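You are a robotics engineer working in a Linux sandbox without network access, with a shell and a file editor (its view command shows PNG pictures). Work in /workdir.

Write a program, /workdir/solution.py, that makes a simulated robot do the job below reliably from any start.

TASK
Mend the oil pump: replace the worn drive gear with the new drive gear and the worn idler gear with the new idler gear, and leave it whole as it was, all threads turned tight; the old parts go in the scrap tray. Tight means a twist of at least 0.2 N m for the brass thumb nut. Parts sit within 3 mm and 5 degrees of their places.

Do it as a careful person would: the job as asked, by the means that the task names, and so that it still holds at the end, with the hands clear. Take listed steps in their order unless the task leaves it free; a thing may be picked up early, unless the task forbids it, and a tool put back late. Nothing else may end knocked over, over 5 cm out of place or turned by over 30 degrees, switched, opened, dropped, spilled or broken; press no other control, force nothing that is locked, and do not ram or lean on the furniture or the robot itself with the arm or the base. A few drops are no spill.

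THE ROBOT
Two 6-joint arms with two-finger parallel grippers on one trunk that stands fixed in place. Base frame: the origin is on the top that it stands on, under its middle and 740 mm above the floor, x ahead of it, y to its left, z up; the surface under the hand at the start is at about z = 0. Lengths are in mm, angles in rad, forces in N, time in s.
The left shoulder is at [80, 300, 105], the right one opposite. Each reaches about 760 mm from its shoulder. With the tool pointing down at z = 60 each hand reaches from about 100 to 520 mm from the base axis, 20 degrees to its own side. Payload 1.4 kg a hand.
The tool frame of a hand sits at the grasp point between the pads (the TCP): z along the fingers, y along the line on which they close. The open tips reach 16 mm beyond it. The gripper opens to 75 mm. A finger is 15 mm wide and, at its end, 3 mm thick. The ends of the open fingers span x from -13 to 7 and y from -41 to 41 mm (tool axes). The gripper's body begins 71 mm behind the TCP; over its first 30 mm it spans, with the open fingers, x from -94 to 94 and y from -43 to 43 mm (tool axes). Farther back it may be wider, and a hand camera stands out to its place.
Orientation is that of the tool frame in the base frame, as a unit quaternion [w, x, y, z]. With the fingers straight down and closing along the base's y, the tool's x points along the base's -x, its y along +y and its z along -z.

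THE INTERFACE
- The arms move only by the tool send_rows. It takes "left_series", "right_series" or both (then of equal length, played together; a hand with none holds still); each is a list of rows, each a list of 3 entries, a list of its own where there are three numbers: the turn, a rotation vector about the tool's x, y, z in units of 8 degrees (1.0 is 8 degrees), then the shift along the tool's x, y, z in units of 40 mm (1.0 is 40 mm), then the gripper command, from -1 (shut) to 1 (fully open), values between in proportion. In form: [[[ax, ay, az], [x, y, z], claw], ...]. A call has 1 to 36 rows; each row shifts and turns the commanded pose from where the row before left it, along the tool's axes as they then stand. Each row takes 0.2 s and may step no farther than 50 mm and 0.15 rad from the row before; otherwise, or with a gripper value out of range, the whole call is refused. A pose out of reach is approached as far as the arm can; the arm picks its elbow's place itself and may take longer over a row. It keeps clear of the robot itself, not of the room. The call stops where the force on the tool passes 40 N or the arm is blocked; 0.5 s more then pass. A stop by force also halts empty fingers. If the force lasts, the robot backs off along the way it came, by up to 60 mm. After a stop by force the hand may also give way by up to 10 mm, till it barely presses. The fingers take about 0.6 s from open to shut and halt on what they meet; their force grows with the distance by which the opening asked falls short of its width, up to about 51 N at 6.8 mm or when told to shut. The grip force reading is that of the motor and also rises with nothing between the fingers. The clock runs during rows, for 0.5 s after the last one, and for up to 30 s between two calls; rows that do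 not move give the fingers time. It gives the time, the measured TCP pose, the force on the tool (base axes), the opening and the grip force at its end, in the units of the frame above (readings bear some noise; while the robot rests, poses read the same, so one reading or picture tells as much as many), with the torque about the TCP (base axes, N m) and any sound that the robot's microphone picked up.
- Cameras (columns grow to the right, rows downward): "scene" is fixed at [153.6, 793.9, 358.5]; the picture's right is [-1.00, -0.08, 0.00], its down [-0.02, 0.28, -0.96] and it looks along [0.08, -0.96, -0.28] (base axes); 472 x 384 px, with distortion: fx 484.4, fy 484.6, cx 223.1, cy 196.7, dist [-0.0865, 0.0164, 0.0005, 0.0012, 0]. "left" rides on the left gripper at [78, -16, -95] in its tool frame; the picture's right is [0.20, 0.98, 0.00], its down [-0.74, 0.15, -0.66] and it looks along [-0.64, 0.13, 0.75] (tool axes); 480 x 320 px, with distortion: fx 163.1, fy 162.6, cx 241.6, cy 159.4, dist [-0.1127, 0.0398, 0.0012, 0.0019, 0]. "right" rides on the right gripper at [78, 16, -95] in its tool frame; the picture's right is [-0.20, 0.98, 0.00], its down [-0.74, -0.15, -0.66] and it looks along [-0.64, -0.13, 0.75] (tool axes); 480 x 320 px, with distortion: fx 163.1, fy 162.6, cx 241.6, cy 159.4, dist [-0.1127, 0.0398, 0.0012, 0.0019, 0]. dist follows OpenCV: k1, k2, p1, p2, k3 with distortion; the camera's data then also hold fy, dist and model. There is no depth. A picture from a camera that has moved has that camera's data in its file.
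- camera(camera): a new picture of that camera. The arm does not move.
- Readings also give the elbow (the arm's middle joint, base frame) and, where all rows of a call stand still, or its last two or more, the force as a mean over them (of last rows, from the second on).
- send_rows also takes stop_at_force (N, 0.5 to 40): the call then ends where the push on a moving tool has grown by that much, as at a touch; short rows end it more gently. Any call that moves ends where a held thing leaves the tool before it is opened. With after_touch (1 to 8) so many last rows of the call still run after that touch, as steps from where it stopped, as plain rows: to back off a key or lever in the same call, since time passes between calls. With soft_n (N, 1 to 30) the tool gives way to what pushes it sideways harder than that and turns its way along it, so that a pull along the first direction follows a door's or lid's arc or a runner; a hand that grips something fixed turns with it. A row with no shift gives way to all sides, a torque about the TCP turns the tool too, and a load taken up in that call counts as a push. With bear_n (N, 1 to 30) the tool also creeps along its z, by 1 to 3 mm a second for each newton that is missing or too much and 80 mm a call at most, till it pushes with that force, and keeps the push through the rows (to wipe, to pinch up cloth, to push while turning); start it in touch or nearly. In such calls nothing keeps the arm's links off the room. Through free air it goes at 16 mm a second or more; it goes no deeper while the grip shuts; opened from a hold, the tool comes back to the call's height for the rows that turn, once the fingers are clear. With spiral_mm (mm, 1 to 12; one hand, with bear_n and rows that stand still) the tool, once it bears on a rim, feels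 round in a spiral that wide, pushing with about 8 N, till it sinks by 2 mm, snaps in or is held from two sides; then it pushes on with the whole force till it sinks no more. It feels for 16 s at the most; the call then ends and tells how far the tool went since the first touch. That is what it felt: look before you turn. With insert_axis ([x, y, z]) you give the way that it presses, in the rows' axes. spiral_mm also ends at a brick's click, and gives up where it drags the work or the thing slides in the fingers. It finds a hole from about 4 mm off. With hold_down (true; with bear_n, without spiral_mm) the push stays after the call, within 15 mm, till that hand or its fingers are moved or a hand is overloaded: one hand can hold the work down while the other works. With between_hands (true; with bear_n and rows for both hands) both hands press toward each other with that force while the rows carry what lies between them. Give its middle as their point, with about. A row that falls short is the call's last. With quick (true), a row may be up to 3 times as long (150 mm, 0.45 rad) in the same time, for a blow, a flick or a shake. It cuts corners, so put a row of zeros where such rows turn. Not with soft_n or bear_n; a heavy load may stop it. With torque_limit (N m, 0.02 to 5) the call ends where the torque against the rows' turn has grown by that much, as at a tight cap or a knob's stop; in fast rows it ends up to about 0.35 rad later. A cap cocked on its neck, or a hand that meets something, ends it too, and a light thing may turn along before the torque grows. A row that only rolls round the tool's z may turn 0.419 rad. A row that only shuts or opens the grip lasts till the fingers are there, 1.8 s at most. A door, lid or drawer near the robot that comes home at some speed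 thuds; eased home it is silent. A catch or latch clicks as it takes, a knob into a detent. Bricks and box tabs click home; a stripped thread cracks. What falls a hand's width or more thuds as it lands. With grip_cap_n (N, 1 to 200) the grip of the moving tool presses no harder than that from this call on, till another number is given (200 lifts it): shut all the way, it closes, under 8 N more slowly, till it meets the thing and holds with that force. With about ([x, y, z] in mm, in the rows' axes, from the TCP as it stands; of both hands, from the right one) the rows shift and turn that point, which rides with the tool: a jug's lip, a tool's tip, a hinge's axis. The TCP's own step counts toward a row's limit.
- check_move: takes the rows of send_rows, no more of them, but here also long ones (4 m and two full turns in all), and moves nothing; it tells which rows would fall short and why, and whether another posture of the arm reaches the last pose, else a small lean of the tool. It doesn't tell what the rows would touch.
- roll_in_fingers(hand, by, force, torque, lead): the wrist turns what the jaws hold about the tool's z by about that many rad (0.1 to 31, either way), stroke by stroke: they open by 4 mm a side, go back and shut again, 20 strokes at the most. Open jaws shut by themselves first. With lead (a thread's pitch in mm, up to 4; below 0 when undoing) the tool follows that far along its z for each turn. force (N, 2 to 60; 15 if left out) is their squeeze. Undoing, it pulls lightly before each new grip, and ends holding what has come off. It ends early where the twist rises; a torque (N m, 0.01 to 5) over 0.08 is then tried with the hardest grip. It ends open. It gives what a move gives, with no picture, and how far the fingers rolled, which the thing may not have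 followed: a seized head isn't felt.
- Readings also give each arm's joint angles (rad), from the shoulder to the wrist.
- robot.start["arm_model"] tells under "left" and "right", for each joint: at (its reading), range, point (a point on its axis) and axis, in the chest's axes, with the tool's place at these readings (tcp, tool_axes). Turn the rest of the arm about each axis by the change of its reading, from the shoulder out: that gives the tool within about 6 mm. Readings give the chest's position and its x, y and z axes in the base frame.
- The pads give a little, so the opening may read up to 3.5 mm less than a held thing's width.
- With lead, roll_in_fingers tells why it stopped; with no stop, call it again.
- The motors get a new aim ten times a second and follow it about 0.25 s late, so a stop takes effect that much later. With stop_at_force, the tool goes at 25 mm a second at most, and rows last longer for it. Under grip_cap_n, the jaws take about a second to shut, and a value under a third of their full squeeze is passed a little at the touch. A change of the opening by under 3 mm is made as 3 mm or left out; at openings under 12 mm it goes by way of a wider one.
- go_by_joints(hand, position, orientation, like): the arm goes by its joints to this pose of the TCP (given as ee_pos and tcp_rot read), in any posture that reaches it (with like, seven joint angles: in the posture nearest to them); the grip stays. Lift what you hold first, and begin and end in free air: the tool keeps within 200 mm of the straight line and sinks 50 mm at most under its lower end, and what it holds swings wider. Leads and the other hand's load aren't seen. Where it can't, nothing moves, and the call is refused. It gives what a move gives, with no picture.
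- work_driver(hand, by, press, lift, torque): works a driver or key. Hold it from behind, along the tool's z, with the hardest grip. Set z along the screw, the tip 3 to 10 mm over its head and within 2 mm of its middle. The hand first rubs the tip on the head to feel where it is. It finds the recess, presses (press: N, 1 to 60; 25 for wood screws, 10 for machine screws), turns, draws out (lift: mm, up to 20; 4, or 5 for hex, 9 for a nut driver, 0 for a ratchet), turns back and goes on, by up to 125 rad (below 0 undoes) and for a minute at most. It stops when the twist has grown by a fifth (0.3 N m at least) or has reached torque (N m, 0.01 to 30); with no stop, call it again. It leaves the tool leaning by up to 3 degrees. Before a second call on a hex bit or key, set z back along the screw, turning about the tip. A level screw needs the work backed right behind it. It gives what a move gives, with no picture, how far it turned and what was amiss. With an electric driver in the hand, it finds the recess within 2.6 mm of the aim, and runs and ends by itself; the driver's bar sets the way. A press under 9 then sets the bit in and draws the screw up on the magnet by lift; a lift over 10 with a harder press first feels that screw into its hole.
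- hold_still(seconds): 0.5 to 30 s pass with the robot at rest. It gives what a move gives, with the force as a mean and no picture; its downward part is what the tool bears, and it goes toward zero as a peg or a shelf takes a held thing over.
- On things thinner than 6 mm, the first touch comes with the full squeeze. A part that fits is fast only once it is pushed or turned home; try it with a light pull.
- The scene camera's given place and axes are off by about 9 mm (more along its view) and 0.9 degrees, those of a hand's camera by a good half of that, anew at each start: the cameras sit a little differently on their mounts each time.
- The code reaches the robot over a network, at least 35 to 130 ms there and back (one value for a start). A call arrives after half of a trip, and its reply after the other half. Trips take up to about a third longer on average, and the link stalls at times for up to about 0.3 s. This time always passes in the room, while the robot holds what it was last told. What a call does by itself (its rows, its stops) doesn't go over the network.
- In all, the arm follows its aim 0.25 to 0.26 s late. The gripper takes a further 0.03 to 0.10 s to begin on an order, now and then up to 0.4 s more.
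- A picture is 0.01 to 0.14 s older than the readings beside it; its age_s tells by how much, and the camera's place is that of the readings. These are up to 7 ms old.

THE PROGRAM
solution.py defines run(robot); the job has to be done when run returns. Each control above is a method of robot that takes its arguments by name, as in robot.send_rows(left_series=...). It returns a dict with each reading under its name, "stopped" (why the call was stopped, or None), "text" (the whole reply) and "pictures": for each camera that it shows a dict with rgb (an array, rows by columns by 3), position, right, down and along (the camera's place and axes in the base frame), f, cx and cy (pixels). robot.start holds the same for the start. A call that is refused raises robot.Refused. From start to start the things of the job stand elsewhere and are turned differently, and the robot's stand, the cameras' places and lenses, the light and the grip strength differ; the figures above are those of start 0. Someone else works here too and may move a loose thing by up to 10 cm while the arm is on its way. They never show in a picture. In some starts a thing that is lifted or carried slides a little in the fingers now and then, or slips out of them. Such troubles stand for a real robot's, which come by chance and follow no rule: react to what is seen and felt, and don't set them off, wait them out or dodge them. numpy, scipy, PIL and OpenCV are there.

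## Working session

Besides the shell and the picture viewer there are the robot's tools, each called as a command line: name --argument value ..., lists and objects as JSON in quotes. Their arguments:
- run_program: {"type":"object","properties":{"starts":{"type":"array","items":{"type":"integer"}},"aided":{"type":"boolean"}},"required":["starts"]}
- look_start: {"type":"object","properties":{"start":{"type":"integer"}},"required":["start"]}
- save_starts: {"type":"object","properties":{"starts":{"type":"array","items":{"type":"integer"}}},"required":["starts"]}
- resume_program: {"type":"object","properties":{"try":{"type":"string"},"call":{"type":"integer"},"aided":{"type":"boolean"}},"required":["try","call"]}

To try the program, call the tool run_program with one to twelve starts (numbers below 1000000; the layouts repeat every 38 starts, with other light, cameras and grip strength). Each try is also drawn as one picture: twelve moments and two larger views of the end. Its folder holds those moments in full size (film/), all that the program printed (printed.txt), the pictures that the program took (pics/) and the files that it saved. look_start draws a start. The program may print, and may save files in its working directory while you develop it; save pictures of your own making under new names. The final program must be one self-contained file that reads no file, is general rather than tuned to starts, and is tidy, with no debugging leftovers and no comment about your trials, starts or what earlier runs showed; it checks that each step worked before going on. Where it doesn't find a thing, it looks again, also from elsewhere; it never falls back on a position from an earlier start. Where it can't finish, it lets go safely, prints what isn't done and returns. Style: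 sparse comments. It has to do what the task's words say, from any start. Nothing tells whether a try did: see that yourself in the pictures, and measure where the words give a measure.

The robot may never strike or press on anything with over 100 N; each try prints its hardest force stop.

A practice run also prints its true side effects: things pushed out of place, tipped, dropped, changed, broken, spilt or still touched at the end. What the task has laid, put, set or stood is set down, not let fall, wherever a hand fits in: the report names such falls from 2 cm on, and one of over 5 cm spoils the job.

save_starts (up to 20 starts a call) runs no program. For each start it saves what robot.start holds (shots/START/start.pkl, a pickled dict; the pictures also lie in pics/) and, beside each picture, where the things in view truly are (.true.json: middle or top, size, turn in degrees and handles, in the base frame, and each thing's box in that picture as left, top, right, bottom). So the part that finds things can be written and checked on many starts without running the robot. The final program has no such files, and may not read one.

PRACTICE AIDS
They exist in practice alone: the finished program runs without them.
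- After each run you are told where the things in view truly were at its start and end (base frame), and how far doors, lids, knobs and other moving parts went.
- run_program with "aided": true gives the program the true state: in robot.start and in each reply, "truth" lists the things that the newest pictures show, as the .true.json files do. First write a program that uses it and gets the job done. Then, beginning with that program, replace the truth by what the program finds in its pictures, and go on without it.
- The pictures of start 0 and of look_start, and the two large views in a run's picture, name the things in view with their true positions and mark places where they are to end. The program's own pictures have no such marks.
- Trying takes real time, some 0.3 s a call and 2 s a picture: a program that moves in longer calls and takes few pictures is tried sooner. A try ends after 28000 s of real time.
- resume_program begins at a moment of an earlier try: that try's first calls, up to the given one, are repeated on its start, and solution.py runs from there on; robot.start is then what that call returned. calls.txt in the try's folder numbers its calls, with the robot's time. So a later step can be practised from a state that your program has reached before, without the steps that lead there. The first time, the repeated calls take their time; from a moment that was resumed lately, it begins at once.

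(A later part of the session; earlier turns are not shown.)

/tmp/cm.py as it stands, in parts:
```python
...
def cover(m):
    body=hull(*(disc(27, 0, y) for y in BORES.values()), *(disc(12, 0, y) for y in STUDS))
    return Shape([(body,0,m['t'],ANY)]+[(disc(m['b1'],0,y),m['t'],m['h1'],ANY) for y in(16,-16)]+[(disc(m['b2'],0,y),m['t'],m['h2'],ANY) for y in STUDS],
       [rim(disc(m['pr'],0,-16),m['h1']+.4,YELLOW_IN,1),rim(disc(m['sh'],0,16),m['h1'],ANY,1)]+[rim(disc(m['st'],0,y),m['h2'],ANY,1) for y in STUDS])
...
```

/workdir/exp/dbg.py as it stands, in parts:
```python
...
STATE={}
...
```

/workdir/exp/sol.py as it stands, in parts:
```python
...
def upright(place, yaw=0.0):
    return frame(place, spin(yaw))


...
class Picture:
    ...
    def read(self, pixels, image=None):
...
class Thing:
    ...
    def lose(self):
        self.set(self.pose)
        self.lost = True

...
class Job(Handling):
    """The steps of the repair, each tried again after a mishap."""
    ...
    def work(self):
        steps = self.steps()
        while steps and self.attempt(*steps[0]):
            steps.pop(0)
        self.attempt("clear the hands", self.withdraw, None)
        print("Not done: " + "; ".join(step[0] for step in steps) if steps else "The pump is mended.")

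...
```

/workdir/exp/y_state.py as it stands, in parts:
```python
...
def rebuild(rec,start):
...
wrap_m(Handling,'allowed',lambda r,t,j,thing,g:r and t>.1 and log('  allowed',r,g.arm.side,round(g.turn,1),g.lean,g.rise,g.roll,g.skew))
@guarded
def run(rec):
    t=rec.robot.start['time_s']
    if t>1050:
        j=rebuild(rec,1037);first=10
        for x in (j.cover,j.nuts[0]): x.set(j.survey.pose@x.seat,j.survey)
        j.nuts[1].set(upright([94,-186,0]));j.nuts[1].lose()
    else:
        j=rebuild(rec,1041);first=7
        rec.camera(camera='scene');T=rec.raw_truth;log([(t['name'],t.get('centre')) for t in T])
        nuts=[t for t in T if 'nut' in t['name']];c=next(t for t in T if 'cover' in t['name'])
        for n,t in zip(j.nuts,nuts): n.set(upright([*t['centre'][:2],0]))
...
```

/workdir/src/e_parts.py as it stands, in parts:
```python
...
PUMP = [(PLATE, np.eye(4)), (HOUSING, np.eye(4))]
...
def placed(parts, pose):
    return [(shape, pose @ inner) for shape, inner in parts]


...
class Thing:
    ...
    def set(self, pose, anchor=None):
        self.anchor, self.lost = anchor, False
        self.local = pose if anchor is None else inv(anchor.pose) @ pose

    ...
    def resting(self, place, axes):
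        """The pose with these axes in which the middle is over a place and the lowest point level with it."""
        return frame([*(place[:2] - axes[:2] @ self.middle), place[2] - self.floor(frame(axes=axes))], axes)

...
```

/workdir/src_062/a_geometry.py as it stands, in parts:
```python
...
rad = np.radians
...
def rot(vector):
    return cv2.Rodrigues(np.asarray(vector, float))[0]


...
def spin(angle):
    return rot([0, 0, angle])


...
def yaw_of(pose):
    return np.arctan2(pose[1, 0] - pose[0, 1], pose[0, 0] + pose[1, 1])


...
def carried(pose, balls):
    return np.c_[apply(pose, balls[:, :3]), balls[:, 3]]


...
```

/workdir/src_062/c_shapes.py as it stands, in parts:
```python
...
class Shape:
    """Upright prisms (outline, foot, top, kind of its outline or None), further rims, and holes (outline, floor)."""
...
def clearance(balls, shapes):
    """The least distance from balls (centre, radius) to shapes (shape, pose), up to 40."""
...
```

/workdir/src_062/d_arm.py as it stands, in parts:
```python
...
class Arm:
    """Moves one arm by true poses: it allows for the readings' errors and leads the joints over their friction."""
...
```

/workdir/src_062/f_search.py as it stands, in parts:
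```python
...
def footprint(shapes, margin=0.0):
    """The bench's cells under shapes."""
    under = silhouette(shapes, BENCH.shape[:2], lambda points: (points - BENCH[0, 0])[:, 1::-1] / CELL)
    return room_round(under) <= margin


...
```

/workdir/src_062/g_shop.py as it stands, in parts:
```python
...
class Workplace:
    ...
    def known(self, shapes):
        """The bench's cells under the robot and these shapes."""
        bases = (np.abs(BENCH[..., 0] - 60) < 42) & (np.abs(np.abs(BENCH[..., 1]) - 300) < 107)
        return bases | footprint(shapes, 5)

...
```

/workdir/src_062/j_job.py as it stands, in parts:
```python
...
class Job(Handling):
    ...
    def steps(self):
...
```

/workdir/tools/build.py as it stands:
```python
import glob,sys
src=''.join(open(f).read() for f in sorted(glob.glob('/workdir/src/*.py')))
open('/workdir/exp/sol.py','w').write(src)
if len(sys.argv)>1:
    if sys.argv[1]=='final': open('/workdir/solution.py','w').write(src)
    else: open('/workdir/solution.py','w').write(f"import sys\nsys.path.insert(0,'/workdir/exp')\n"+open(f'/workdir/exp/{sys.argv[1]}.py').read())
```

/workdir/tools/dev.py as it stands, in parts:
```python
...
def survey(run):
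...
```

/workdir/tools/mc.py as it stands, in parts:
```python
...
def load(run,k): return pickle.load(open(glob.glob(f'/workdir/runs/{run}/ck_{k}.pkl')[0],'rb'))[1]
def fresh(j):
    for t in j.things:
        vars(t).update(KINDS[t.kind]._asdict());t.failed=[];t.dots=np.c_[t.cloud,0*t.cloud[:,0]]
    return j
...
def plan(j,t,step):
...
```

```bash
cd /workdir && python3 tools/build.py && cat > tools/mcw.py <<'E'
"""mcw.py seed n steps: how often the planner copes with a part that has rolled up against something."""
from mc import *
Arm.allows=lambda a,p:True
rng=np.random.default_rng(int(sys.argv[1]));runs=[f.split('/')[-2] for f in sorted(glob.glob('/workdir/runs/04[2-6]_*/ck_9.pkl'))]
BOARD=Shape([(np.array([[16,0],[205,0],[150,270],[153,270.]])[[0,1,3,2]],-212,212,None)])
def rolled(j,t):
    walls={'leaf':[(BOARD,p) for s,p in j.fixtures[1:]],'tray':j.tray.shapes,'pump':placed(PUMP,j.survey.pose),'pole':j.fixtures[:1],
           'part':sum([x.shapes for x in j.things if x is not t and x.anchor is None and not x.lost and x is not j.tray],[])}
    for _ in range(500):
        p=j.survey.pose[:3,3]+np.r_[rng.normal(0,110,2),0];a=rng.uniform(0,6.28);d=np.array([np.cos(a),np.sin(a),0])
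        tilt=rng.choice({'nut':[0,90,180],'drive':[90],'idler':[90],'cover':[0]}[t.kind]);yaw=a+rng.choice([-1,1])*np.pi/2
        hit=None
        for s in range(0,220,2):
            pose=t.resting(p+s*d,spin(yaw)@rot([0,rad(tilt),0]));pts=carried(pose,t.dots)
            near={k:clearance(pts,w) for k,w in walls.items() if w};k=min(near,key=near.get)
            if near[k]<1: hit=k if s else None;break
        if not hit: continue
        if hit in('leaf','tray','pump') and rng.random()<.7:
            own={'leaf':yaw_of(j.fixtures[1][1]),'tray':yaw_of(j.tray.pose),'pump':yaw_of(j.survey.pose)}[hit]
            yaw=own+np.round((yaw-own)/(np.pi/2))*np.pi/2+rng.normal(0,.12)
            for s in range(s-24,s+50):
                pose=t.resting(p+s*d,spin(yaw)@rot([0,rad(tilt),0]))
                if min(clearance(carried(pose,t.dots),w) for w in walls.values() if w)<.7: break
        if pose[0,3]>20 and not (footprint(placed(t.parts,pose))&j.known([])).any() and not (footprint(placed(t.parts,pose))&footprint(j.tray.shapes,-8)).any(): return pose,tilt,hit
    return None,None,None
tally={}
for i in range(int(sys.argv[2])):
    run=rng.choice(runs);k=int(rng.choice([int(x) for x in sys.argv[3].split(',')]));j=fresh(load(run,k));_,step,t=j.steps()[k]
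    pose,tilt,hit=rolled(j,t)
    if pose is None: continue
    log=[];j.leeway=0
    for again in range(4):
        t.set(pose);r,moves=plan(j,t,step);log+=moves
        if r: break
    tally.setdefault((t.kind,hit),[]).append(again+(not r))
    t.set(pose)
    if again or any('24/' in m for m in log): print(run[9:],k,t.kind,hit,t.place,tilt,round(np.degrees(np.arctan2(*pose[1::-1,2]))),r,again,*[m for m in log if 'cannot reach' not in m][:6],flush=True)
print(tally)
E
cd tools && (timeout 560 python3 mcw.py 1 40 4,5,6,7 > /tmp/w1.txt 2>&1 & timeout 560 python3 mcw.py 2 40 4,5,6,7 > /tmp/w2.txt 2>&1; wait); cat /tmp/w1.txt /tmp/w2.txt | cut -c1-200
```

```text
Traceback (most recent call last):
  File "/workdir/tools/mcw.py", line 33, in <module>
    t.set(pose);r,moves=plan(j,t,step);log+=moves
                        ~~~~^^^^^^^^^^
  File "/workdir/tools/mc.py", line 37, in plan
    try: step(t)
         ~~~~^^^
  File "/workdir/exp/sol.py", line 2282, in fit_gear
    arm = self.fetch(gear, lambda arm, held: best_yaw(arm, held)[0])
  File "/workdir/exp/sol.py", line 1872, in fetch
    self.improve(thing, lambda arm, turn: suits(arm, turn * (thing.kind == "cover")), leans)
    ~~~~~~~~~~~~^^^^^^^^^^^^^^^^^^^^^^^^^^^^^^^^^^^^^^^^^^^^^^^^^^^^^^^^^^^^^^^^^^^^^^^^^^^^
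  File "/workdir/exp/sol.py", line 1894, in improve
    ways = at_hand(thing, first, thing.holds[-1 if stage else 0])
  File "/workdir/exp/sol.py", line 1801, in at_hand
    return self.grasps(thing, thing.pose, self.arms, leans, list(thing.manners(hold, self.leeway)), self.allowed)
           ~~~~~~~~~~~^^^^^^^^^^^^^^^^^^^^^^^^^^^^^^^^^^^^^^^^^^^^^^^^^^^^^^^^^^^^^^^^^^^^^^^^^^^^^^^^^^^^^^^^^^^
  File "/workdir/exp/sol.py", line 1794, in grasps
    if cost < best[0] and allowed(thing, grasp):
                          ~~~~~~~^^^^^^^^^^^^^^
  File "/workdir/exp/sol.py", line 1783, in allowed
    self.use(arm)
    ~~~~~~~~^^^^^
  File "/workdir/exp/sol.py", line 1413, in use
    self.cross(self.active, self.home(self.active))
    ~~~~~~~~~~^^^^^^^^^^^^^^^^^^^^^^^^^^^^^^^^^^^^^
  File "/workdir/exp/sol.py", line 1462, in cross
    self.must(arm, arm.follow(path, learn=True))
                   ~~~~~~~~~~^^^^^^^^^^^^^^^^^^
  File "/workdir/exp/sol.py", line 732, in follow
    done = self.send(steps, **options)
  File "/workdir/exp/sol.py", line 701, in send
    reply = self.note(self.robot.send_rows(**{self.side + "_series": rows[first:first + 36]}, **options))
                      ^^^^^^^^^^^^^^^^^^^^
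AttributeError: 'NoneType' object has no attribute 'send_rows'
Traceback (most recent call last):
  File "/workdir/tools/mcw.py", line 33, in <module>
    t.set(pose);r,moves=plan(j,t,step);log+=moves
                        ~~~~^^^^^^^^^^
  File "/workdir/tools/mc.py", line 37, in plan
    try: step(t)
         ~~~~^^^
  File "/workdir/exp/sol.py", line 2258, in scrap
    arm = self.fetch(gear, lambda arm, held: placing(arm, held)[0], any_way_up=True)
  File "/workdir/exp/sol.py", line 1869, in fetch
    grasp = self.choose(thing, self.at_hand(thing, leans, thing.holds[0]), after)
                               ~~~~~~~~~~~~^^^^^^^^^^^^^^^^^^^^^^^^^^^^^^
  File "/workdir/exp/sol.py", line 1801, in at_hand
    return self.grasps(thing, thing.pose, self.arms, leans, list(thing.manners(hold, self.leeway)), self.allowed)
           ~~~~~~~~~~~^^^^^^^^^^^^^^^^^^^^^^^^^^^^^^^^^^^^^^^^^^^^^^^^^^^^^^^^^^^^^^^^^^^^^^^^^^^^^^^^^^^^^^^^^^^
  File "/workdir/exp/sol.py", line 1794, in grasps
    if cost < best[0] and allowed(thing, grasp):
                          ~~~~~~~^^^^^^^^^^^^^^
  File "/workdir/exp/sol.py", line 1783, in allowed
    self.use(arm)
    ~~~~~~~~^^^^^
  File "/workdir/exp/sol.py", line 1413, in use
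    self.cross(self.active, self.home(self.active))
    ~~~~~~~~~~^^^^^^^^^^^^^^^^^^^^^^^^^^^^^^^^^^^^^
  File "/workdir/exp/sol.py", line 1462, in cross
    self.must(arm, arm.follow(path, learn=True))
                   ~~~~~~~~~~^^^^^^^^^^^^^^^^^^
  File "/workdir/exp/sol.py", line 732, in follow
    done = self.send(steps, **options)
  File "/workdir/exp/sol.py", line 701, in send
    reply = self.note(self.robot.send_rows(**{self.side + "_series": rows[first:first + 36]}, **options))
                      ^^^^^^^^^^^^^^^^^^^^
AttributeError: 'NoneType' object has no attribute 'send_rows'
```

```bash
cd /workdir && sed -i 's/^Arm.allows=lambda a,p:True/Arm.allows=lambda a,p:True;Workplace.use=lambda j,a:None/' tools/mcw.py && cp exp/y_state.py exp/y_state_old.py && python3 - <<'E'
s=open('/workdir/exp/y_state.py').read()
i=s.index('@guarded')
s=s[:i]+'''@guarded
def run(rec):
    S=pickle.load(open('/workdir/exp/state_1072.pkl','rb'));j=rebuild(rec,1072);first=4
    for g,p in zip(j.new,S['new']): g.set(p)
    for n,p in zip(j.nuts,([155,-81],[155,-2])): n.set(upright([*p,0]))
    j.cover.set(upright([373,-294,0],rad(156+90)));j.worn[1].set(j.survey.pose@j.worn[1].seat,j.survey)
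    j.worn[0].set(S['gear']);j.worn[0].lose()
    STATE['k']=first-1;steps=j.steps()[first:8];j.steps=lambda:steps
    Job.__getstate__=lambda s:{k:v for k,v in s.__dict__.items() if k!='steps'}
    j.work()
'''
open('/workdir/exp/y_state.py','w').write(s)
E
python3 tools/build.py y_state; cp exp/sol.py /tmp/sol_mc.py; cd tools; (nohup python3 mcw.py 1 60 4,5,6,7 > /tmp/w1.txt 2>&1 &) ; sed -n 1,80p ../exp/dbg.py | cut -c1-220
```

```text
"""Development only: logs the job's inner steps."""
import sol,harness,time,os,sys
from sol import *
from harness import *
def R(): return harness.REC
OUT=[]
_oi=Picture.__init__
def _pi(s,raw,pose=None): _oi(s,raw,pose);s.rgb=np.asarray(raw['rgb'])
Picture.__init__=_pi
Arm.force=property(lambda a:np.array(a.reply[a.side+'_force']))
def log(*a):
    r=R();t=r.last['time_s'] if r.last else 0
    s=f'[{r.n} {t:.0f}] '+' '.join(str(x) for x in a)
    open('log.txt','a').write(s+'\n')
def P(pose): return np.r_[pose[:3,3],np.degrees(pose[:2,2]),np.degrees(yaw_of(pose))].round(1)
def truth(thing):
    key={'nut':'nut','cover':'cover','tray':'tray'}.get(thing.kind,thing.name)
    L=[t for t in getattr(R(),'raw_truth',[]) if key in t['name'] and 'centre' in t]
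    if not L: return ''
    t=min(L,key=lambda t:norm(np.array(t['centre'][:2])-thing.pose[:2,3]))
    return f"T{t['centre'][:2]} z{t['foot_top_z'][0]} y{t['yaw']} t{t['tilt']}"
def wrap_m(cls,name,after=None,before=None):
    o=getattr(cls,name)
    def f(*a,**k):
        if before: before(*a,**k)
        t=time.time();r=o(*a,**k)
        if after: after(r,time.time()-t,*a,**k)
        return r
    setattr(cls,name,f)
STATE={}
def keep(r,t,arm):
    j=STATE.get('job');rec=R()
    import cv2
    rec.keep(STATE.get('step',''),r,q=r.q,side=arm.side,width=r.width,tool=r.tool,
             things=[(x.name,x.kind,x.pose,x.lost,type(x.anchor).__name__) for x in j.things],pump=j.survey.pose if j.survey else None)
    rec.shots[-1]['truth']=None
wrap_m(Arm,'look',keep)
LIKES=[]
ol=sol.likeness
def lk(p,v): r=ol(p,v);LIKES.append(r);return r
sol.likeness=lk
def L():
    s=' '.join(f'{x:.2f}' for x in LIKES[-4:]);LIKES.clear();return s
N=lambda:f'#{len(R().shots)-1}'
o_s=Survey.sight
def sg(s,shot,*a,**k):
    b=shot.refresh().tool.copy();r=o_s(s,shot,*a,**k)
    if STATE['job'].survey: log('  pump',N(),f'{r:.2f}',(gap(b,shot.tool)*DEG).round(1))
    return r
Survey.sight=sg
o_h=Finding.sight
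def hs(j,arm,thing,doubt):
    b=thing.pose;LIKES.clear()
    try: return o_h(j,arm,thing,doubt)
    finally:
        if thing.anchor is not j.survey: log('  sight',N(),thing.name,L(),P(thing.pose),'d',(thing.pose-b)[:3,3].round(1),truth(thing))
Finding.sight=hs
o_hh=Finding.sight_held
def hh(j,shot):
    arm=shot.arm;t=j.held_by(arm);b=t.local;LIKES.clear();o_hh(j,shot);log('  held',N(),L(),t.local[:3,3].round(1),'d',(gap(b,t.local)*DEG).round(1),'at',P(t.pose),'w',arm.width,truth(t))
Finding.sight_held=hh
o_r=sol.recognise
def rg(thing,place,shots,others,tilts,*a):
    t=time.time();r=o_r(thing,place,shots,others,tilts,*a);STATE['rec']=(place,len(tilts),f'{time.time()-t:.1f}s');return r
sol.recognise=rg
o_j=sol.judge
def jg(thing,poses,shots,others):
    LIKES.clear();r=o_j(thing,poses,shots,others)
    log('  judge',N(),thing.name,*STATE['rec'],f'spare {r[0]:.2f}',np.round(LIKES,2),apply(r[2],thing.middle).round(0),'tilt',round(np.degrees(tilt_of(r[2]))),r[3].ravel());return r
sol.judge=jg
wrap_m(Finding,'find',lambda r,t,j,*w:log(' FOUND',[(x.name,x.place.round(0),round(np.degrees(tilt_of(x.pose))),type(x.anchor).__name__,truth(x)) for x in w]))
wrap_m(Finding,'search_pump',lambda r,t,j,thing,*a:log(' search_pump',N(),thing.name,'lost' if thing.lost else P(thing.local),f'{max(LIKES or [0]):.2f}',truth(thing)),lambda *a:LIKES.clear())
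wrap_m(Job,'sort_gears',lambda r,t,j:log(' sort',r,[g.signs.ravel() for g in j.new]))
wrap_m(Handling,'choose',lambda r,t,j,thing,*a:log(' choose',thing.name,r and (r.arm.side,round(r.turn,2),r.lean,round(r.hold.width),r.rise,r.roll,r.skew),f'{t:.1f}s'))
wrap_m(Handling,'put',before=lambda j,arm,pose,*a:log(' put',arm.side,pose is not None and (P(pose),round(np.degrees(tilt_of(pose))))))
wrap_m(Handling,'let_go',before=lambda j,arm,*a:log(' let go',P(j.held_by(arm).pose),arm.force))
wrap_m(Handling,'close_on',lambda r,t,j,thing,g:log(' closed',thing.name,g.arm.width,(apply(inv(g.arm.pose)@thing.pose,g.hold.height*UP)-PINCH).round(1)))
wrap_m(Job,'strokes',lambda r,t,j,arm,nut:log('  strokes',arm.side,np.round(r,1)))
wrap_m(Job,'comes_off',lambda r,t,j,arm:log('  pull',r,arm.pose[2,3].round(1),arm.force))
def pressed(r,t,arm,poses,*a,**k):
```

resume_program --try "064_start1072" --call 286 --aided true

```text
start 1072: the program ran to its end; ended at 1659 s after 654 calls; force stops 0; side effects: none; picture: runs/066_start1072/film.png
truly, at the start (base frame, mm): new drive gear middle [318.0, 149.0, 39.0], turned 36.0 degrees; new idler gear middle [305.0, -190.0, 33.0], turned -163.0 degrees; pump cover middle [270.0, -100.0, 79.0], turned -90.0 degrees; brass thumb nut middle [270.0, -38.0, 95.0], turned -90.0 degrees; brass thumb nut middle [270.0, -162.0, 95.0], turned -90.0 degrees; worn drive gear middle [270.0, -84.0, 69.0], turned -90.0 degrees; scrap tray top [227.0, -405.0, 4.0], turned -73.0 degrees; scrap tray middle [227.0, -405.0, 15.0], turned -73.0 degrees; leaflet middle [574.0, -116.0, 133.0], turned -78.0 degrees
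truly, at the end (base frame, mm): new drive gear middle [270.0, -84.0, 69.0], turned -18.0 degrees; new idler gear middle [270.0, -116.0, 60.0], turned 76.0 degrees; pump cover middle [373.0, -294.0, 9.0], turned 156.0 degrees; brass thumb nut middle [155.0, -81.0, 8.0], turned -19.0 degrees; worn drive gear middle [233.0, -397.0, 23.0], turned 107.0 degrees; worn idler gear middle [220.0, -441.0, 29.0], turned -68.0 degrees; scrap tray top [227.0, -405.0, 4.0], turned -73.0 degrees; scrap tray middle [227.0, -405.0, 15.0], turned -73.0 degrees; exhaust valve box middle [10.0, -500.0, 14.0], turned -96.0 degrees
Trying to fit the new idler gear: the new idler gear is not where it was
Trying to fit the new idler gear: the fingers did not close on the new idler gear
Trying to fit the new idler gear: no place to set the new idler gear down
Trying to fit the new idler gear: the new idler gear does not go in
Trying to fit the new idler gear: the new idler gear slipped out
Trying to fit the new idler gear: the new idler gear slipped out
The pump is mended.
```

```bash
cd /workdir && grep -v "  pump\|  judge" runs/066_start1072/log.txt | cut -c1-190 | head -150; cat /tmp/w1.txt | cut -c1-200
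```

```text
[3 586] STEP scrap the worn drive gear
[24 620]  FOUND [('worn drive gear', array([456., -89.,  18.]), 90, 'NoneType', 'T[460.0, -101.0] z-3.0 y-150.0 t90')]
[24 620]  choose worn drive gear ('right', 3.14, -0.6, 24, 0, 0, 1.5707963267948966) 0.0s
[27 640]   sight #7 worn drive gear 0.72 [447.3 -67.9  18.3  28.  -50.  -28.9] d [1.9 1.5 0.1] T[460.0, -101.0] z-3.0 y-150.0 t90
[30 642]   sight #8 worn drive gear 0.71 [446.  -67.9  19.4  28.  -50.  -27. ] d [-1.2 -0.   1.1] T[460.0, -101.0] z-3.0 y-150.0 t90
[32 644]   sight #9 worn drive gear 0.67 [446.5 -68.   20.   27.4 -50.3 -29.7] d [ 0.5 -0.1  0.5] T[460.0, -101.0] z-3.0 y-151.0 t90
[33 645]  closed worn drive gear 23.7 [-0.3  0.3 16.3]
[35 648]   held #10 0.69 [-1.8 21.8 23.3] d [-0.1 -0.2  0.   0.   0.  -0.3] at [442.7 -71.6  56.   27.6 -50.2 -30.9] w 23.7 T[456.0, -104.0] z33.0 y-151.0 t90
[37 654]   sight #11 scrap tray 0.97 [ 228.  -407.7   -8.1    0.2    0.2  -73.1] d [-2.3 -2.6  0.8] T[227.0, -405.0] z0.0 y-73.0 t0
[37 654]  put right (array([ 257.1, -366. ,   14.2,  -53.6,  -20.2, -161.7]), 90)
[39 657]   held #12 0.67 [-1.6 21.6 23.1] d [ 0.3 -0.2 -0.2  0.   0.1  0.2] at [ 256.5 -367.6   50.9  -53.7  -20.1 -161.4] w 23.7 T[224.0, -378.0] z28.0 y110.0 t91
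[41 661]  let go [ 258.8 -366.6   18.9  -53.6  -20.3 -161.3] [ 0.3 -0.6 14.5]
[44 666] STEP scrap the worn idler gear
[44 666]  choose worn idler gear ('right', np.float64(5.5), 0.0, 11, 0, 0, 0) 0.6s
[53 677]  closed worn idler gear 10.9 [ 0.5 -0.2 -1.3]
[55 680]   held #16 0.59 [-1.   0.  51.7] d [-0.5  0.   0.3  0.  -0.2 -1.2] at [ 270.7 -117.8   75.3   -0.1    0.1    1. ] w 10.9 T[270.0, -116.0] z76.0 y-70.0 t0
[57 684]   sight #17 scrap tray 0.97 [ 225.1 -406.6   -7.1    0.2    0.2  -73.1] d [-2.8  1.1  1. ] T[227.0, -405.0] z0.0 y-73.0 t0
[57 684]  put right (array([ 216.6, -440.5,   -2.9,    0. ,    0. ,    3.9]), 0)
[59 688]   held #18 0.68 [-1.8 -0.  51.9] d [-0.7 -0.   0.2 -0.1 -0.9  2.2] at [ 216.2 -438.9   33.3   -0.4    0.2    1.8] w 10.9 T[215.0, -438.0] z34.0 y-71.0 t1
[61 691]  let go [ 219.4 -443.     2.7   -0.9    0.6    4.1] [ 2.7 -2.  18. ]
[65 696]   sight #19 worn idler gear 0.63 [ 219.5 -443.5    3.8   -0.8    0.9    4. ] d [ 0.  -0.4  0.4] T[219.0, -441.0] z4.0 y-68.0 t0
[65 696] STEP fit the new drive gear
[65 696]  choose new drive gear ('left', np.float64(5.89), 0.2, 11, 0, 0, 0) 0.2s
[69 705]   sight #20 new drive gear 0.59 [319.9 143.9   3.6   0.1   0.6   0.3] d [ 0.5 -2.5  0.2] T[318.0, 149.0] z5.0 y36.0 t0
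[72 708]   sight #21 new drive gear 0.61 [320.3 143.8   2.6  -0.    0.8  -0.1] d [ 0.4 -0.1 -1. ] T[318.0, 149.0] z5.0 y36.0 t0
[74 710]   sight #22 new drive gear 0.59 [321.1 143.6   2.   -0.1   0.8  -0.2] d [ 0.8 -0.2 -0.6] T[318.0, 149.0] z5.0 y36.0 t0
[75 711]  closed new drive gear 11.1 [-0.3  0.   1.5]
[77 713]   held #23 0.51 [ 7.1 -0.5 53.5] d [-0.3  0.3  0.1  0.  -0.2  0. ] at [319.7 145.   35.5   0.4   0.5  -0.3] w 11.1 T[317.0, 150.0] z38.0 y37.0 t1
[77 713]  sort False [array([1.07, 0.19, 0.22, 0.05]), array([0., 0., 0., 0.])]
[79 717]   held #24 0.52 [ 8.2 -0.6 54.3] d [ 1.2 -0.1  0.8  0.  -0.9  0.6] at [265.9 -87.3 105.7  -1.2   3.4 -55.7] w 11.1 T[263.0, -83.0] z105.0 y-19.0 t2
[82 720]   held #25 0.54 [ 8.4 -0.6 54.4] d [ 0.1 -0.   0.1  0.   0.1  0.6] at [274.4 -90.8  85.1  -1.3   1.7 -55.2] w 11.1 T[272.0, -87.0] z85.0 y-18.0 t2
[84 722]   held #26 0.25 0.48 0.21 0.20 [ 8.6 -0.6 54.4] d [ 0.3  0.  -0.  -0.1  0.3  0.2] at [269.1 -90.3  69.6   0.3   5.1 -55. ] w 11.1 T[267.0, -84.0] z68.0 y-18.0 t3
[94 735]    press [ -0.2  -4.4  23.9  -0.    5.9 -54. ] [ 2.3 -3.   0.6]
[95 736]    press [  0.2  -0.6  21.3  -0.2   6.6 -54.4] [ 1.4 -4.1 -0.3]
[96 739]    press [ -1.9   0.1  12.2   0.5   0.  -53.7] [-2.   4.1 -4.7]
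[97 741]    press [ -0.4  -0.7   0.5   0.2   0.6 -53.7] [ 1.3 -3.5  3.1]
[99 742]   held #27 0.13 0.50 0.18 0.17 [ 8.7 -0.7 54.3] d [ 0.1 -0.1 -0.1 -0.  -0.3 -0.2] at [271.8 -87.8  35.5   0.2   1.1 -53.9] w 11.1 T[270.0, -84.0] z35.0 y-17.0 t1
[99 742]  let go [271.8 -87.8  35.5   0.2   1.1 -53.9] [-0.1  1.  -2.4]
[102 747] STEP fit the new idler gear
[102 747]  choose new idler gear ('right', np.float64(5.11), 0.0, 11, 0, 0, 0) 0.2s
[106 759]   sight #28 new idler gear 0.08 0.14 0.10 [ 306.8 -189.8    5.8   -1.6   -0.6   16.8] d [0. 0. 0.] T[264.0, -215.0] z-7.0 y122.0 t90
[106 759] PRINT Trying to fit the new idler gear: the new idler gear is not where it was
[129 804]  FOUND [('new idler gear', array([ 267., -217.,   17.]), 90, 'NoneType', 'T[264.0, -215.0] z-7.0 y122.0 t90')]
[131 821]   allowed True left 3.1 0.0 0 0.35 0
[131 821]  choose new idler gear None 0.0s
[132 821]   allowed True left 3.1 0.0 7 0.35 0
[134 828]   allowed True right 0.0 0.0 0 -0.35 0
[135 828]   allowed True right 0.0 0.3 0 -0.35 0
[135 828]  choose new idler gear ('right', 0.0, 0.0, 37, 0, -0.35, 0) 1.9s
[138 838]   sight #36 new idler gear 0.27 0.22 0.19 [ 283.4 -203.5   18.4  -49.6  -28.7 -133.9] d [-2.5  2.3  1.6] T[264.0, -215.0] z-7.0 y122.0 t90
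[141 840]   sight #37 new idler gear 0.38 [ 283.6 -202.2   17.5  -49.   -29.7 -131.2] d [ 0.2  1.4 -0.9] T[264.0, -215.0] z-7.0 y122.0 t90
[143 842]   sight #38 new idler gear 0.53 [ 283.7 -202.    17.4  -48.9  -29.8 -131.4] d [ 0.1  0.2 -0.1] T[264.0, -215.0] z-7.0 y122.0 t90
[144 844]  closed new idler gear 35.5 [-0.6  0.   1.3]
[146 847]   held #39 0.59 [-23.4  -0.2   8.7] d [ 0.2 -0.1  0.1 -0.1 -0.2  0.1] at [ 288.8 -209.2   56.4  -48.8  -30.  -131.2] w 35.5 T[269.0, -222.0] z32.0 y122.0 t90
[146 847]  put right (array([ 409. , -189.4,   18.1,  -54.6,  -17.1, -125.7]), 88)
[148 851]   held #40 0.60 [-23.1  -0.2   8.6] d [ 0.3 -0.  -0.2  0.   0.2 -0.1] at [ 410.6 -189.5   54.7  -54.6  -17.3 -125.6] w 35.5 T[386.0, -196.0] z29.0 y111.0 t88
[150 854]  let go [ 412.4 -187.5   17.5  -54.6  -17.2 -125.7] [1.2 0.  7.8]
[174 900]  FOUND [('new idler gear', array([ 392., -198.,   20.]), 90, 'NoneType', 'T[388.0, -195.0] z-7.0 y108.0 t90')]
[174 900]  choose new idler gear ('right', 0.0, 0.8, 11, 0, 0, 0) 2.4s
[177 922]   sight #48 new idler gear 0.47 [ 416.1 -188.9   18.4  -54.7  -16.9 -162.6] d [ 3.4  3.  -2.1] T[388.0, -195.0] z-7.0 y108.0 t90
[180 925]   sight #49 new idler gear 0.62 [ 416.6 -187.7   18.4  -54.8  -16.8 -163. ] d [0.5 1.2 0.1] T[388.0, -195.0] z-7.0 y108.0 t90
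[186 932]   sight #50 new idler gear 0.64 [ 418.3 -187.9   18.6  -55.2  -15.3 -164.6] d [ 1.8 -0.2  0.2] T[391.0, -194.0] z-7.0 y108.0 t90
[188 933]   sight #51 new idler gear 0.60 [ 419.6 -188.2   18.6  -55.2  -15.4 -163.9] d [ 1.3 -0.3 -0.1] T[391.0, -194.0] z-7.0 y108.0 t90
[189 934] PRINT Trying to fit the new idler gear: the fingers did not close on the new idler gear
[212 980]  FOUND [('new idler gear', array([ 395., -191.,   19.]), 91, 'NoneType', 'T[391.0, -188.0] z-5.0 y104.0 t90')]
[212 980]  choose new idler gear ('right', 0.0, 0.6, 11, 0, 0.35, 0) 2.3s
[215 1003]   sight #59 new idler gear 0.42 [ 418.  -183.7   18.6  -55.7  -13.4 -148.7] d [ 2.   1.9 -1. ] T[391.0, -188.0] z-5.0 y104.0 t90
[218 1005]   sight #60 new idler gear 0.47 [ 418.9 -184.5   18.5  -55.6  -13.8 -148.6] d [ 0.9 -0.8 -0. ] T[391.0, -188.0] z-5.0 y104.0 t90
[220 1008]   sight #61 new idler gear 0.63 [ 420.1 -184.8   18.5  -55.7  -13.2 -149. ] d [ 1.2 -0.3 -0. ] T[392.0, -188.0] z-5.0 y104.0 t90
[221 1009]  closed new idler gear 11.1 [ 0.5 -1.   1.4]
[223 1012]   held #62 0.18 0.30 0.17 0.08 [-40.1   0.1  33.2] d [-2.1  0.2 -1.3  0.6 -2.8 -1.3] at [ 416.3 -184.5   58.6  -55.3  -15.1 -145.6] w 11.1 T[389.0, -189.0] z34.0 y110.0 t89
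[223 1012]  put right False
[223 1012] PRINT Trying to fit the new idler gear: no place to set the new idler gear down
[223 1012]  put right (array([ 380.2, -197.1,   18. ,  -42.2,  -38.7, -139.1]), 88)
[225 1016]   held #63 0.53 [-40.3   0.3  33.3] d [-0.2  0.1  0.   0.1 -0.2 -0.4] at [ 376.8 -197.7   51.6  -41.9  -39.  -138.5] w 11.1 T[356.0, -215.0] z27.0 y140.0 t85
[227 1020]  let go [ 384.3 -194.5   16.9  -42.   -38.9 -138.4] [-1.2  0.   4.4]
[251 1064]  FOUND [('new idler gear', array([ 368., -214.,   18.]), 95, 'NoneType', 'T[365.0, -212.0] z-7.0 y133.0 t90')]
[253 1082]   allowed True left 3.1 0.3 0 0.7 0
[253 1082]  choose new idler gear ('right', 0.0, 0.7, 11, 0, 0, 0) 0.5s
[257 1092]   sight #71 new idler gear 0.45 [ 385.1 -194.9   19.9  -41.4  -39.3 -136.8] d [ 1.6  3.3 -0.3] T[365.0, -212.0] z-7.0 y133.0 t90
[260 1094]   sight #72 new idler gear 0.53 [ 385.4 -192.9   19.5  -41.8  -38.9 -137.2] d [ 0.3  2.  -0.4] T[365.0, -212.0] z-7.0 y133.0 t90
[262 1097]   sight #73 new idler gear 0.57 [ 386.8 -192.7   19.3  -41.5  -39.3 -138.8] d [ 1.4  0.2 -0.3] T[366.0, -212.0] z-7.0 y133.0 t90
[263 1098]  closed new idler gear 11.3 [-1.3 -0.4  2.1]
[265 1100]   held #74 0.08 0.46 0.27 -0.05 [-35.5  -0.8  39.1] d [ 3.3 -1.4  2.5  0.2  8.  -0. ] at [ 383.2 -194.1   54.5  -41.4  -39.2 -139.2] w 11.1 T[364.0, -210.0] z33.0 y133.0 t89
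[265 1100]  put right (array([ 244. , -256. ,    0. ,   -0. ,   -0. ,   88.1]), 0)
[267 1109]   held #75 0.18 0.48 0.13 0.09 [-35.8  -0.7  38.9] d [-0.3  0.1 -0.1  0.1 -0.1 -0.4] at [ 246.6 -259.4   32.4   -1.3    1.7   88.6] w 11.1 T[250.0, -261.0] z31.0 y57.0 t6
[269 1113]  let go [ 245.1 -246.6   11.6    0.3   -3.1   86.3] [-1.1  2.8 13.4]
[273 1118]   sight #76 new idler gear 0.62 [ 243.8 -244.5   10.5    1.1   -4.1   90.1] d [-0.3 -1.2 -2.6] T[247.0, -247.0] z0.0 y55.0 t0
[274 1118]   allowed True right 0.0 0.0 0 0 0
[275 1118]   allowed True right 0.4 0.0 0 0 0
[276 1118]   allowed True right 0.8 0.0 0 0 0
[278 1118]   allowed True right 1.2 0.4 0 0 0
[279 1118]   allowed True right 2.4 0.0 0 0 0
[280 1118]   allowed True right 5.9 0.0 0 0 0
[281 1118]   allowed True right 5.9 0.2 0 0 0
[282 1118]   allowed True right 5.9 0.4 0 0 0
[282 1118]  choose new idler gear ('right', np.float64(5.5), 0.0, 11, 0, 0, 0) 0.3s
[285 1125]   sight #77 new idler gear 0.36 [ 243.8 -244.4    6.7    1.1   -4.1   90.5] d [ 0.   0.1 -3.8] T[247.0, -247.0] z0.0 y55.0 t0
[288 1128]   sight #78 new idler gear 0.37 [ 244.7 -245.1    3.7    1.1   -4.    90.7] d [ 0.9 -0.7 -3. ] T[247.0, -247.0] z0.0 y55.0 t0
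[292 1132]   sight #79 new idler gear 0.40 [ 245.2 -245.3    1.8    1.    -4.    90.6] d [ 0.5 -0.3 -1.8] T[247.0, -247.0] z0.0 y55.0 t0
[293 1133]  closed new idler gear 10.9 [-0.8 -0.   1.7]
[295 1136]   held #80 0.08 0.16 0.17 0.13 [ 1.2  1.3 54.4] d [-0.  -0.3  0.1 -0.2 -0.2  0.1] at [ 246.1 -245.1   35.9    0.5   -4.1   90.6] w 10.9 T[248.0, -247.0] z34.0 y55.0 t0
[295 1136]  sort False [array([1.07, 0.19, 0.22, 0.05]), array([-1.  , -0.53,  0.24, -0.17])]
[297 1143]   held #81 0.14 0.24 0.18 0.23 [ 0.8  1.3 54.7] d [-0.4  0.1  0.2  0.   0.  -0.5] at [ 273.8 -115.5  110.4   -0.2   -0.3 -145. ] w 10.9 T[273.0, -111.0] z107.0 y179.0 t5
[300 1146]   held #82 0.07 0.17 0.12 0.17 [ 0.7  1.4 54.8] d [-0.1  0.1  0.1  0.  -0.  -0.3] at [ 271.3 -118.6   81.2    0.1    0.2 -145.1] w 10.9 T[270.0, -114.0] z78.0 y178.0 t4
[302 1148]   held #83 0.10 0.17 0.13 0.17 [ 0.6  1.5 54.8] d [-0.1  0.1  0.   0.1  0.  -0.2] at [ 273.6 -115.1   74.    -0.5   -5.7 -145.2] w 10.9 T[272.0, -113.0] z69.0 y178.0 t9
[304 1151]    press [   0.2    5.    24.6   -0.    -6.  -144.7] [0.5 0.1 4.6]
[305 1153]    press [   1.9    3.7   24.6   -0.6   -7.3 -144.4] [1.3 2.7 2.3]
[306 1155]    press [   1.1    3.2   24.6   -0.9   -1.4 -144.9] [-1.9 -2.7  3.7]
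[310 1159]   held #84 0.02 0.16 0.05 0.09 [ 0.6  1.5 54.8] d [-0.   0.   0.   0.1 -0.2 -0.3] at [ 274.7 -113.6   73.1   -0.4   -6.  -144.9] w 10.9 T[274.0, -111.0] z69.0 y178.0 t9
[312 1162]    press [   0.8    4.2   24.4   -0.1   -5.9 -144.7] [-1.   0.3  7. ]
[313 1164]    press [   1.8    3.5   24.7   -0.4   -7.5 -144.3] [1.1 2.2 2.5]
[314 1166]    press [   1.5    3.    24.8   -1.1   -1.7 -144.8] [-2.3 -1.2  4. ]
[318 1169]   held #85 0.09 0.23 0.06 0.13 [ 0.4  1.4 54.9] d [-0.2 -0.1  0.  -0.  -0.1  0.2] at [ 272.9 -113.6   74.1   -0.3   -6.1 -141.1] w 10.9 T[272.0, -111.0] z69.0 y-178.0 t9
[320 1172]    press [   0.     5.3   25.3   -0.2   -6.3 -140.3] [2.1 0.8 1.8]
[321 1174]    press [   1.4    3.5   24.6   -0.4   -7.5 -139.7] [0.5 2.8 2.5]
[322 1176]    press [   1.3    2.7   24.6   -0.8   -1.5 -140. ] [-2.5 -1.6  4. ]
[326 1180]   held #86 0.08 0.20 0.23 0.13 [ 0.4  1.4 55. ] d [-0.1 -0.   0.1  0.  -0.1 -0.2] at [ 274.4 -114.2   72.9   -0.5   -6.1 -149.1] w 10.9 T[273.0, -112.0] z68.0 y174.0 t9
[328 1183]    press [   1.3    5.4   25.    -0.2   -6.  -149.3] [0.3 0.8 5. ]
[329 1185]    press [   1.3    5.1   25.1   -0.6   -7.9 -148.8] [1.8 2.9 2.1]
[330 1187]    press [   0.7    4.6   24.9   -0.8   -1.7 -149.6] [-2.  -2.3  4.2]
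[334 1191]   held #87 0.20 0.37 0.07 0.26 [ 0.3  1.5 55. ] d [-0.1  0.1  0.   0.1  0.1  0.2] at [ 272.4 -113.2   71.4   -0.    -5.7 -136.6] w 10.9 T[271.0, -111.0] z67.0 y-174.0 t9
[336 1195]    press [  -0.6    4.    24.7   -0.3   -6.1 -135.5] [0.6 1.6 2.2]
[337 1196]    press [   1.2    3.1   24.3   -0.3   -7.4 -135.3] [1.  3.1 0.7]
[338 1198]    press [   0.6    2.4   24.4   -0.9   -1.3 -135.6] [-2.   0.1  3.8]
[342 1202]   held #88 0.15 0.19 0.19 0.22 [ 0.   1.4 55. ] d [-0.3 -0.1  0.  -0.1 -0.1  0.1] at [ 274.  -113.2   72.     0.1   -6.  -154. ] w 10.9 T[273.0, -111.0] z68.0 y169.0 t9
[344 1206]    press [   0.3    5.1   25.4   -0.3   -6.3 -153.6] [1.9 1.3 2.4]
[345 1208]    press [   1.9    2.7   24.9   -0.5   -7.8 -153.4] [1.6 2.9 1.3]
[346 1210]    press [   1.7    1.6   24.6   -1.1   -1.2 -154. ] [-2.6 -1.5  4. ]
[350 1214]   held #89 0.13 0.27 0.15 0.21 [ 0.   1.4 55.2] d [ 0.  -0.   0.2 -0.  -0.1  0.2] at [ 272.2 -112.7   72.4    0.2   -6.2 -128.4] w 10.9 T[270.0, -110.0] z67.0 y-165.0 t10
[352 1218]    press [  -1.1    5.1   25.     0.1   -5.9 -127.5] [ 1.8 -1.1  5.7]
[353 1220]    press [   0.2    2.6   24.2   -0.1   -7.5 -127. ] [0.7 1.4 2.1]
[354 1222]    press [  -0.6    1.5   24.7   -0.7   -1.2 -127.6] [-2.8 -2.3  3.3]
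[356 1224] PRINT Trying to fit the new idler gear: the new idler gear does not go in
[356 1224]  put right (array([ 156. , -164. ,    0. ,    0. ,    0. ,  139.7]), 0)
[358 1229]   held #90 0.19 0.35 0.21 0.35 [-0.6  1.3 55.3] d [-0.7 -0.1  0.1 -0.1 -0.1  0.4] at [ 156.6 -163.7   35.1   -0.2   -0.2  139.2] w 10.9 T[156.0, -162.0] z33.0 y103.0 t4
[360 1233]  let go [ 157.2 -163.1    0.5   -0.4   -0.3  139.1] [-0.4 -0.4 14.7]
[364 1238]   sight #91 new idler gear 0.51 [ 159.7 -163.7    0.5   -0.4   -0.3  138.9] d [ 2.7 -0.7 -0.6] T[159.0, -162.0] z0.0 y103.0 t0
[389 1303]  FOUND [('new idler gear', array([ 161., -164.,   20.]), 1, 'NoneType', 'T[159.0, -162.0] z0.0 y103.0 t0')]
[391 1308]   allowed True left 0.0 0.2 0 0 0
[393 1308]   allowed True left 3.1 0.0 0 0 0
[394 1308]   allowed True left 3.5 0.2 0 0 0
[396 1308]   allowed True left 4.3 0.2 0 0 0
[397 1308]   allowed True left 4.7 0.2 0 0 0
[399 1308]   allowed True left 5.1 0.2 0 0 0
[400 1308]   allowed True left 5.1 0.4 0 0 0
[401 1308]   allowed True left 5.5 0.2 0 0 0
[403 1308]   allowed True left 5.9 0.2 0 0 0
[406 1311]   allowed True right 0.0 0.0 0 0 0
[407 1311]   allowed True right 0.0 0.2 0 0 0
86 5 idler part [170.8 198.7  18.3] 90 -46 True 0 r24/-0.3/0/0
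77 5 idler pump [ 382.7 -118.1   18.3] 90 92 True 0 r24/0.3/0/0
35 6 drive tray [ 214.3 -270.5   18.3] 90 56 True 0 r24/0.0/0/0 ->88 r11/0.8/0/0 ->0 r11/0.0/0/0
{('drive', 'part'): [0, 0, 0, 0, 0, 0, 0, 0, 0, 0, 0], ('idler', 'tray'): [0, 0, 0, 0, 0, 0, 0, 0], ('idler', 'part'): [0, 0, 0, 0, 0, 0, 0, 0, 0, 0], ('drive', 'pump'): [0, 0, 0, 0, 0, 0, 0, 0], ('id
```

```bash
cd /workdir && grep -v "  pump\|  judge\|allowed" runs/066_start1072/log.txt | cut -c1-175 | sed -n '127,200p'; tail -1 /tmp/w1.txt | tr -d ' '; grep -n "def fit_resting" -A16 src/f_search.py; (cd tools; nohup python3 mcw.py 2 150 4,5,6,7,8,9 > /tmp/w2.txt 2>&1 &)
```

```text
[426 1311]  choose new idler gear ('right', np.float64(1.96), 0.0, 11, 0, 0, 0) 0.2s
[429 1322]   sight #99 new idler gear 0.43 [ 160.5 -163.    -2.5   -0.4   -1.3   -5.3] d [-0.3  0.6 -0.4] T[159.0, -162.0] z0.0 y103.0 t0
[432 1324]   sight #100 new idler gear 0.44 [ 159.9 -162.7   -2.8   -0.4   -1.3   -5.3] d [-0.6  0.3 -0.3] T[159.0, -162.0] z0.0 y103.0 t0
[434 1326]   sight #101 new idler gear 0.39 [ 160.3 -163.    -2.6   -0.4   -1.2   -5.8] d [ 0.4 -0.3  0.2] T[159.0, -162.0] z0.0 y103.0 t0
[435 1327]  closed new idler gear 10.9 [-0.2 -0.1 -0.2]
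[437 1331]    STOP right [ 160.6 -164.5   85.4    0.1    0.  -101.9] [-0.7 -0.4 -0.4] [0.0, 0.01, 0.0] right joints allow a turn about the tool's z of: [3.142, -1.222] | stopp
[438 1331] PRINT Trying to fit the new idler gear: the new idler gear slipped out
[447 1352]  search_pump #103 new idler gear lost 0.17 T[160.0, -162.0] z0.0 y99.0 t0
[473 1428]  FOUND [('new idler gear', array([ 162., -163.,   20.]), 1, 'NoneType', 'T[160.0, -162.0] z0.0 y99.0 t0')]
[510 1436]  choose new idler gear ('right', np.float64(1.96), 0.0, 11, 0, 0, 0) 0.2s
[513 1446]   sight #111 new idler gear 0.41 [ 161.8 -162.5   -1.9   -0.2   -0.7   27.1] d [-0.4 -0.2  0.1] T[160.0, -162.0] z0.0 y99.0 t0
[516 1449]   sight #112 new idler gear 0.47 [ 161.3 -162.3   -1.4   -0.2   -0.8   26.8] d [-0.5  0.2  0.5] T[160.0, -162.0] z0.0 y99.0 t0
[518 1451]   sight #113 new idler gear 0.44 [ 160.8 -162.2   -2.    -0.3   -0.8   27. ] d [-0.5  0.  -0.5] T[160.0, -162.0] z0.0 y99.0 t0
[519 1452]  closed new idler gear 10.9 [ 0.2 -0.1  1.9]
[521 1454]    STOP right [ 161.7 -162.6   80.1   -0.1    0.1  122.2] [-0.8 -0.1 -2.3] [0.04, -0.01, 0.01] right joints allow a turn about the tool's z of: [3.142, -1.222] | st
[522 1455] PRINT Trying to fit the new idler gear: the new idler gear slipped out
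[531 1476]  search_pump #115 new idler gear lost 0.18 T[161.0, -159.0] z0.0 y102.0 t0
[558 1558]  FOUND [('new idler gear', array([ 162., -161.,   21.]), 2, 'NoneType', 'T[161.0, -159.0] z0.0 y102.0 t0')]
[596 1571]  choose new idler gear ('right', np.float64(1.96), 0.0, 11, 0, 0, 0) 0.2s
[600 1583]   sight #123 new idler gear 0.39 [ 162.7 -160.4   -1.5    0.7   -1.4   -6.1] d [ 0.9  0.3 -0.5] T[161.0, -159.0] z0.0 y102.0 t0
[603 1585]   sight #124 new idler gear 0.43 [ 162.1 -159.8   -1.2    0.7   -1.4   -5.8] d [-0.6  0.6  0.3] T[161.0, -159.0] z0.0 y102.0 t0
[605 1588]   sight #125 new idler gear 0.44 [ 161.7 -159.9   -1.8    0.6   -1.4   -5.5] d [-0.4 -0.1 -0.5] T[161.0, -159.0] z0.0 y102.0 t0
[606 1588]  closed new idler gear 10.9 [-0.  -0.   0.9]
[608 1591]   held #126 0.04 0.43 0.17 0.19 [-2.4 -0.1 53.4] d [-0.2 -0.  -0.2 -0.1  0.3  0.8] at [ 162.5 -158.    31.7    0.7   -0.8   -6.1] w 10.9 T[162.0, -157.0] z33.0 y102
[608 1591]  sort False [array([1.07, 0.19, 0.22, 0.05]), array([-0.33,  0.07,  0.53,  0.2 ])]
[610 1594]   held #127 0.07 0.41 0.24 0.17 [-2.4 -0.1 53.4] d [-0.1 -0.  -0.  -0.   0.1  0.2] at [ 277.8 -118.2  112.4   -0.8   -0.7  -37.6] w 10.9 T[275.0, -117.0] z114.0 y71
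[613 1597]   held #128 0.11 0.38 0.21 0.18 [-2.2 -0.1 53.2] d [ 0.2 -0.  -0.2 -0.1  0.2 -0.1] at [ 275.9 -118.6   82.2   -0.1    0.2  -37.5] w 10.9 T[273.0, -117.0] z84.0 y71.
[615 1599]   held #129 0.12 0.37 0.16 0.28 [-2.2 -0.1 53.2] d [-0.   0.1 -0.  -0.   0.   0.1] at [ 273.7 -114.1   72.7   -0.1   -5.6  -37.4] w 10.9 T[271.0, -115.0] z73.0 y71.
[617 1602]    press [  1.6   6.3  22.9  -0.4  -6.3 -36.9] [2.  2.4 0.7]
[618 1604]    press [ -0.3   1.8  20.5   0.1  -7.  -36.7] [ 2.5  3.  -0.9]
[619 1606]    press [ -2.    0.3  13.8   0.5  -0.5 -36.7] [-2.  -1.2 -2. ]
[620 1608]    press [ -0.2   1.5   2.8  -0.1  -0.6 -37.2] [ 2.1 -0.2 11.9]
[624 1612]   held #130 0.11 0.35 0.20 0.26 [-2.2 -0.1 53.2] d [ 0.  -0.   0.   0.   0.  -0.2] at [ 272.8 -113.2   73.    -0.2   -5.8  -37.1] w 10.9 T[270.0, -114.0] z73.0 y71.
[634 1626]    press [  0.7   5.1  21.9  -0.2  -6.2 -36.7] [1.3 2.  1.8]
[635 1628]    press [  0.4   2.4  18.8  -0.2  -6.9 -36.4] [ 1.5  2.7 -0.4]
[636 1630]    press [ -1.3  -0.1  12.7   0.1  -0.6 -36.6] [-1.9 -2.1 -2. ]
[637 1632]    press [ -0.2   1.3   2.1  -0.1  -0.8 -36.8] [-0.3  1.  12.3]
[641 1636]   held #131 0.13 0.42 0.16 0.26 [-2.2 -0.1 53.1] d [-0.   0.  -0.1  0.   0.   0.1] at [ 274.2 -112.7   72.9   -0.3   -5.9  -33.2] w 10.9 T[271.0, -114.0] z73.0 y75.
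[643 1640]    press [  0.9   4.2  21.9  -0.1  -5.9 -32.3] [0.8 1.6 0.9]
[644 1641]    press [  0.1   2.3  18.6   0.1  -6.7 -31.8] [ 1.6  2.3 -0.7]
[645 1643]    press [ -2.1   0.2  13.1   0.5  -0.3 -32.2] [-1.5 -1.8 -3.1]
[646 1645]    press [ -1.6   1.4  -2.2   0.1  -0.  -31.9] [0.3 0.9 5.8]
[648 1645]   held #132 0.17 0.44 0.01 0.00 [-2.2 -0.1 53.1] d [ 0.  -0.  -0.1 -0.  -0.3  0.3] at [ 272.3 -117.8   33.6    0.    -0.4  -32.7] w 10.9 T[270.0, -116.0] z35.0 y76.
[648 1645]  let go [ 272.3 -117.8   33.6    0.    -0.4  -32.7] [-0.6 -0.4 -1.3]
[651 1650] STEP clear the hands
[654 1659] PRINT The pump is mended.
{('drive','part'):[0,0,0,0,0,0,0,0,0,0,0],('idler','tray'):[0,0,0,0,0,0,0,0],('idler','part'):[0,0,0,0,0,0,0,0,0,0],('drive','pump'):[0,0,0,0,0,0,0,0],('idler','pump'):[0,0,0,0,0,0,0],('idler','pole'):[0,0,0,0,0],('idler','leaf'):[0,0,0],('drive','leaf'):[0,0,0,0],('drive','pole'):[0,0],('drive','tray'):[0,0]}
153:def fit_resting(pose, view, doubt):
154-    """Fits a thing that rests on something level, its place known to about doubt."""
155-    tipped, turn = abs(pose[2, 2]) < 0.997, min(1.5 * doubt, 5)
156-    spread = spread_of([doubt, doubt, min(doubt, 3)], [0.5 + 1.5 * tipped, 0.5 + 1.5 * tipped, turn])
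157-    spread[3:, 3:] += tipped * np.outer(pose[:3, 2], pose[:3, 2]) * rad(turn) ** 2
158-    if doubt > 3:
159-        pose = slide(pose, view, 2.5 * doubt)
160-    return fit_edges(pose, [view], spread, (3, 2.5, 2, 1.5, 1.5))
161-
162-
163-def attitudes(thing, tilts):
164-    """Axes that a thing may have at these tilts, some degrees apart."""
165-    spins = {"nut": [0.0], "cover": rad(np.arange(0, 360, 12))}.get(thing.kind, np.arange(3) * TOOTH / 3)
166-    for tilt in rad(tilts):
167-        count = max(round((16 if thing.kind == "cover" else 26) * np.sin(tilt)), 1)
168-        for yaw, own in itertools.product(np.arange(count) * 2 * np.pi / count, spins):
169-            yield spin(yaw) @ rot([0, tilt, 0]) @ spin(own)
```

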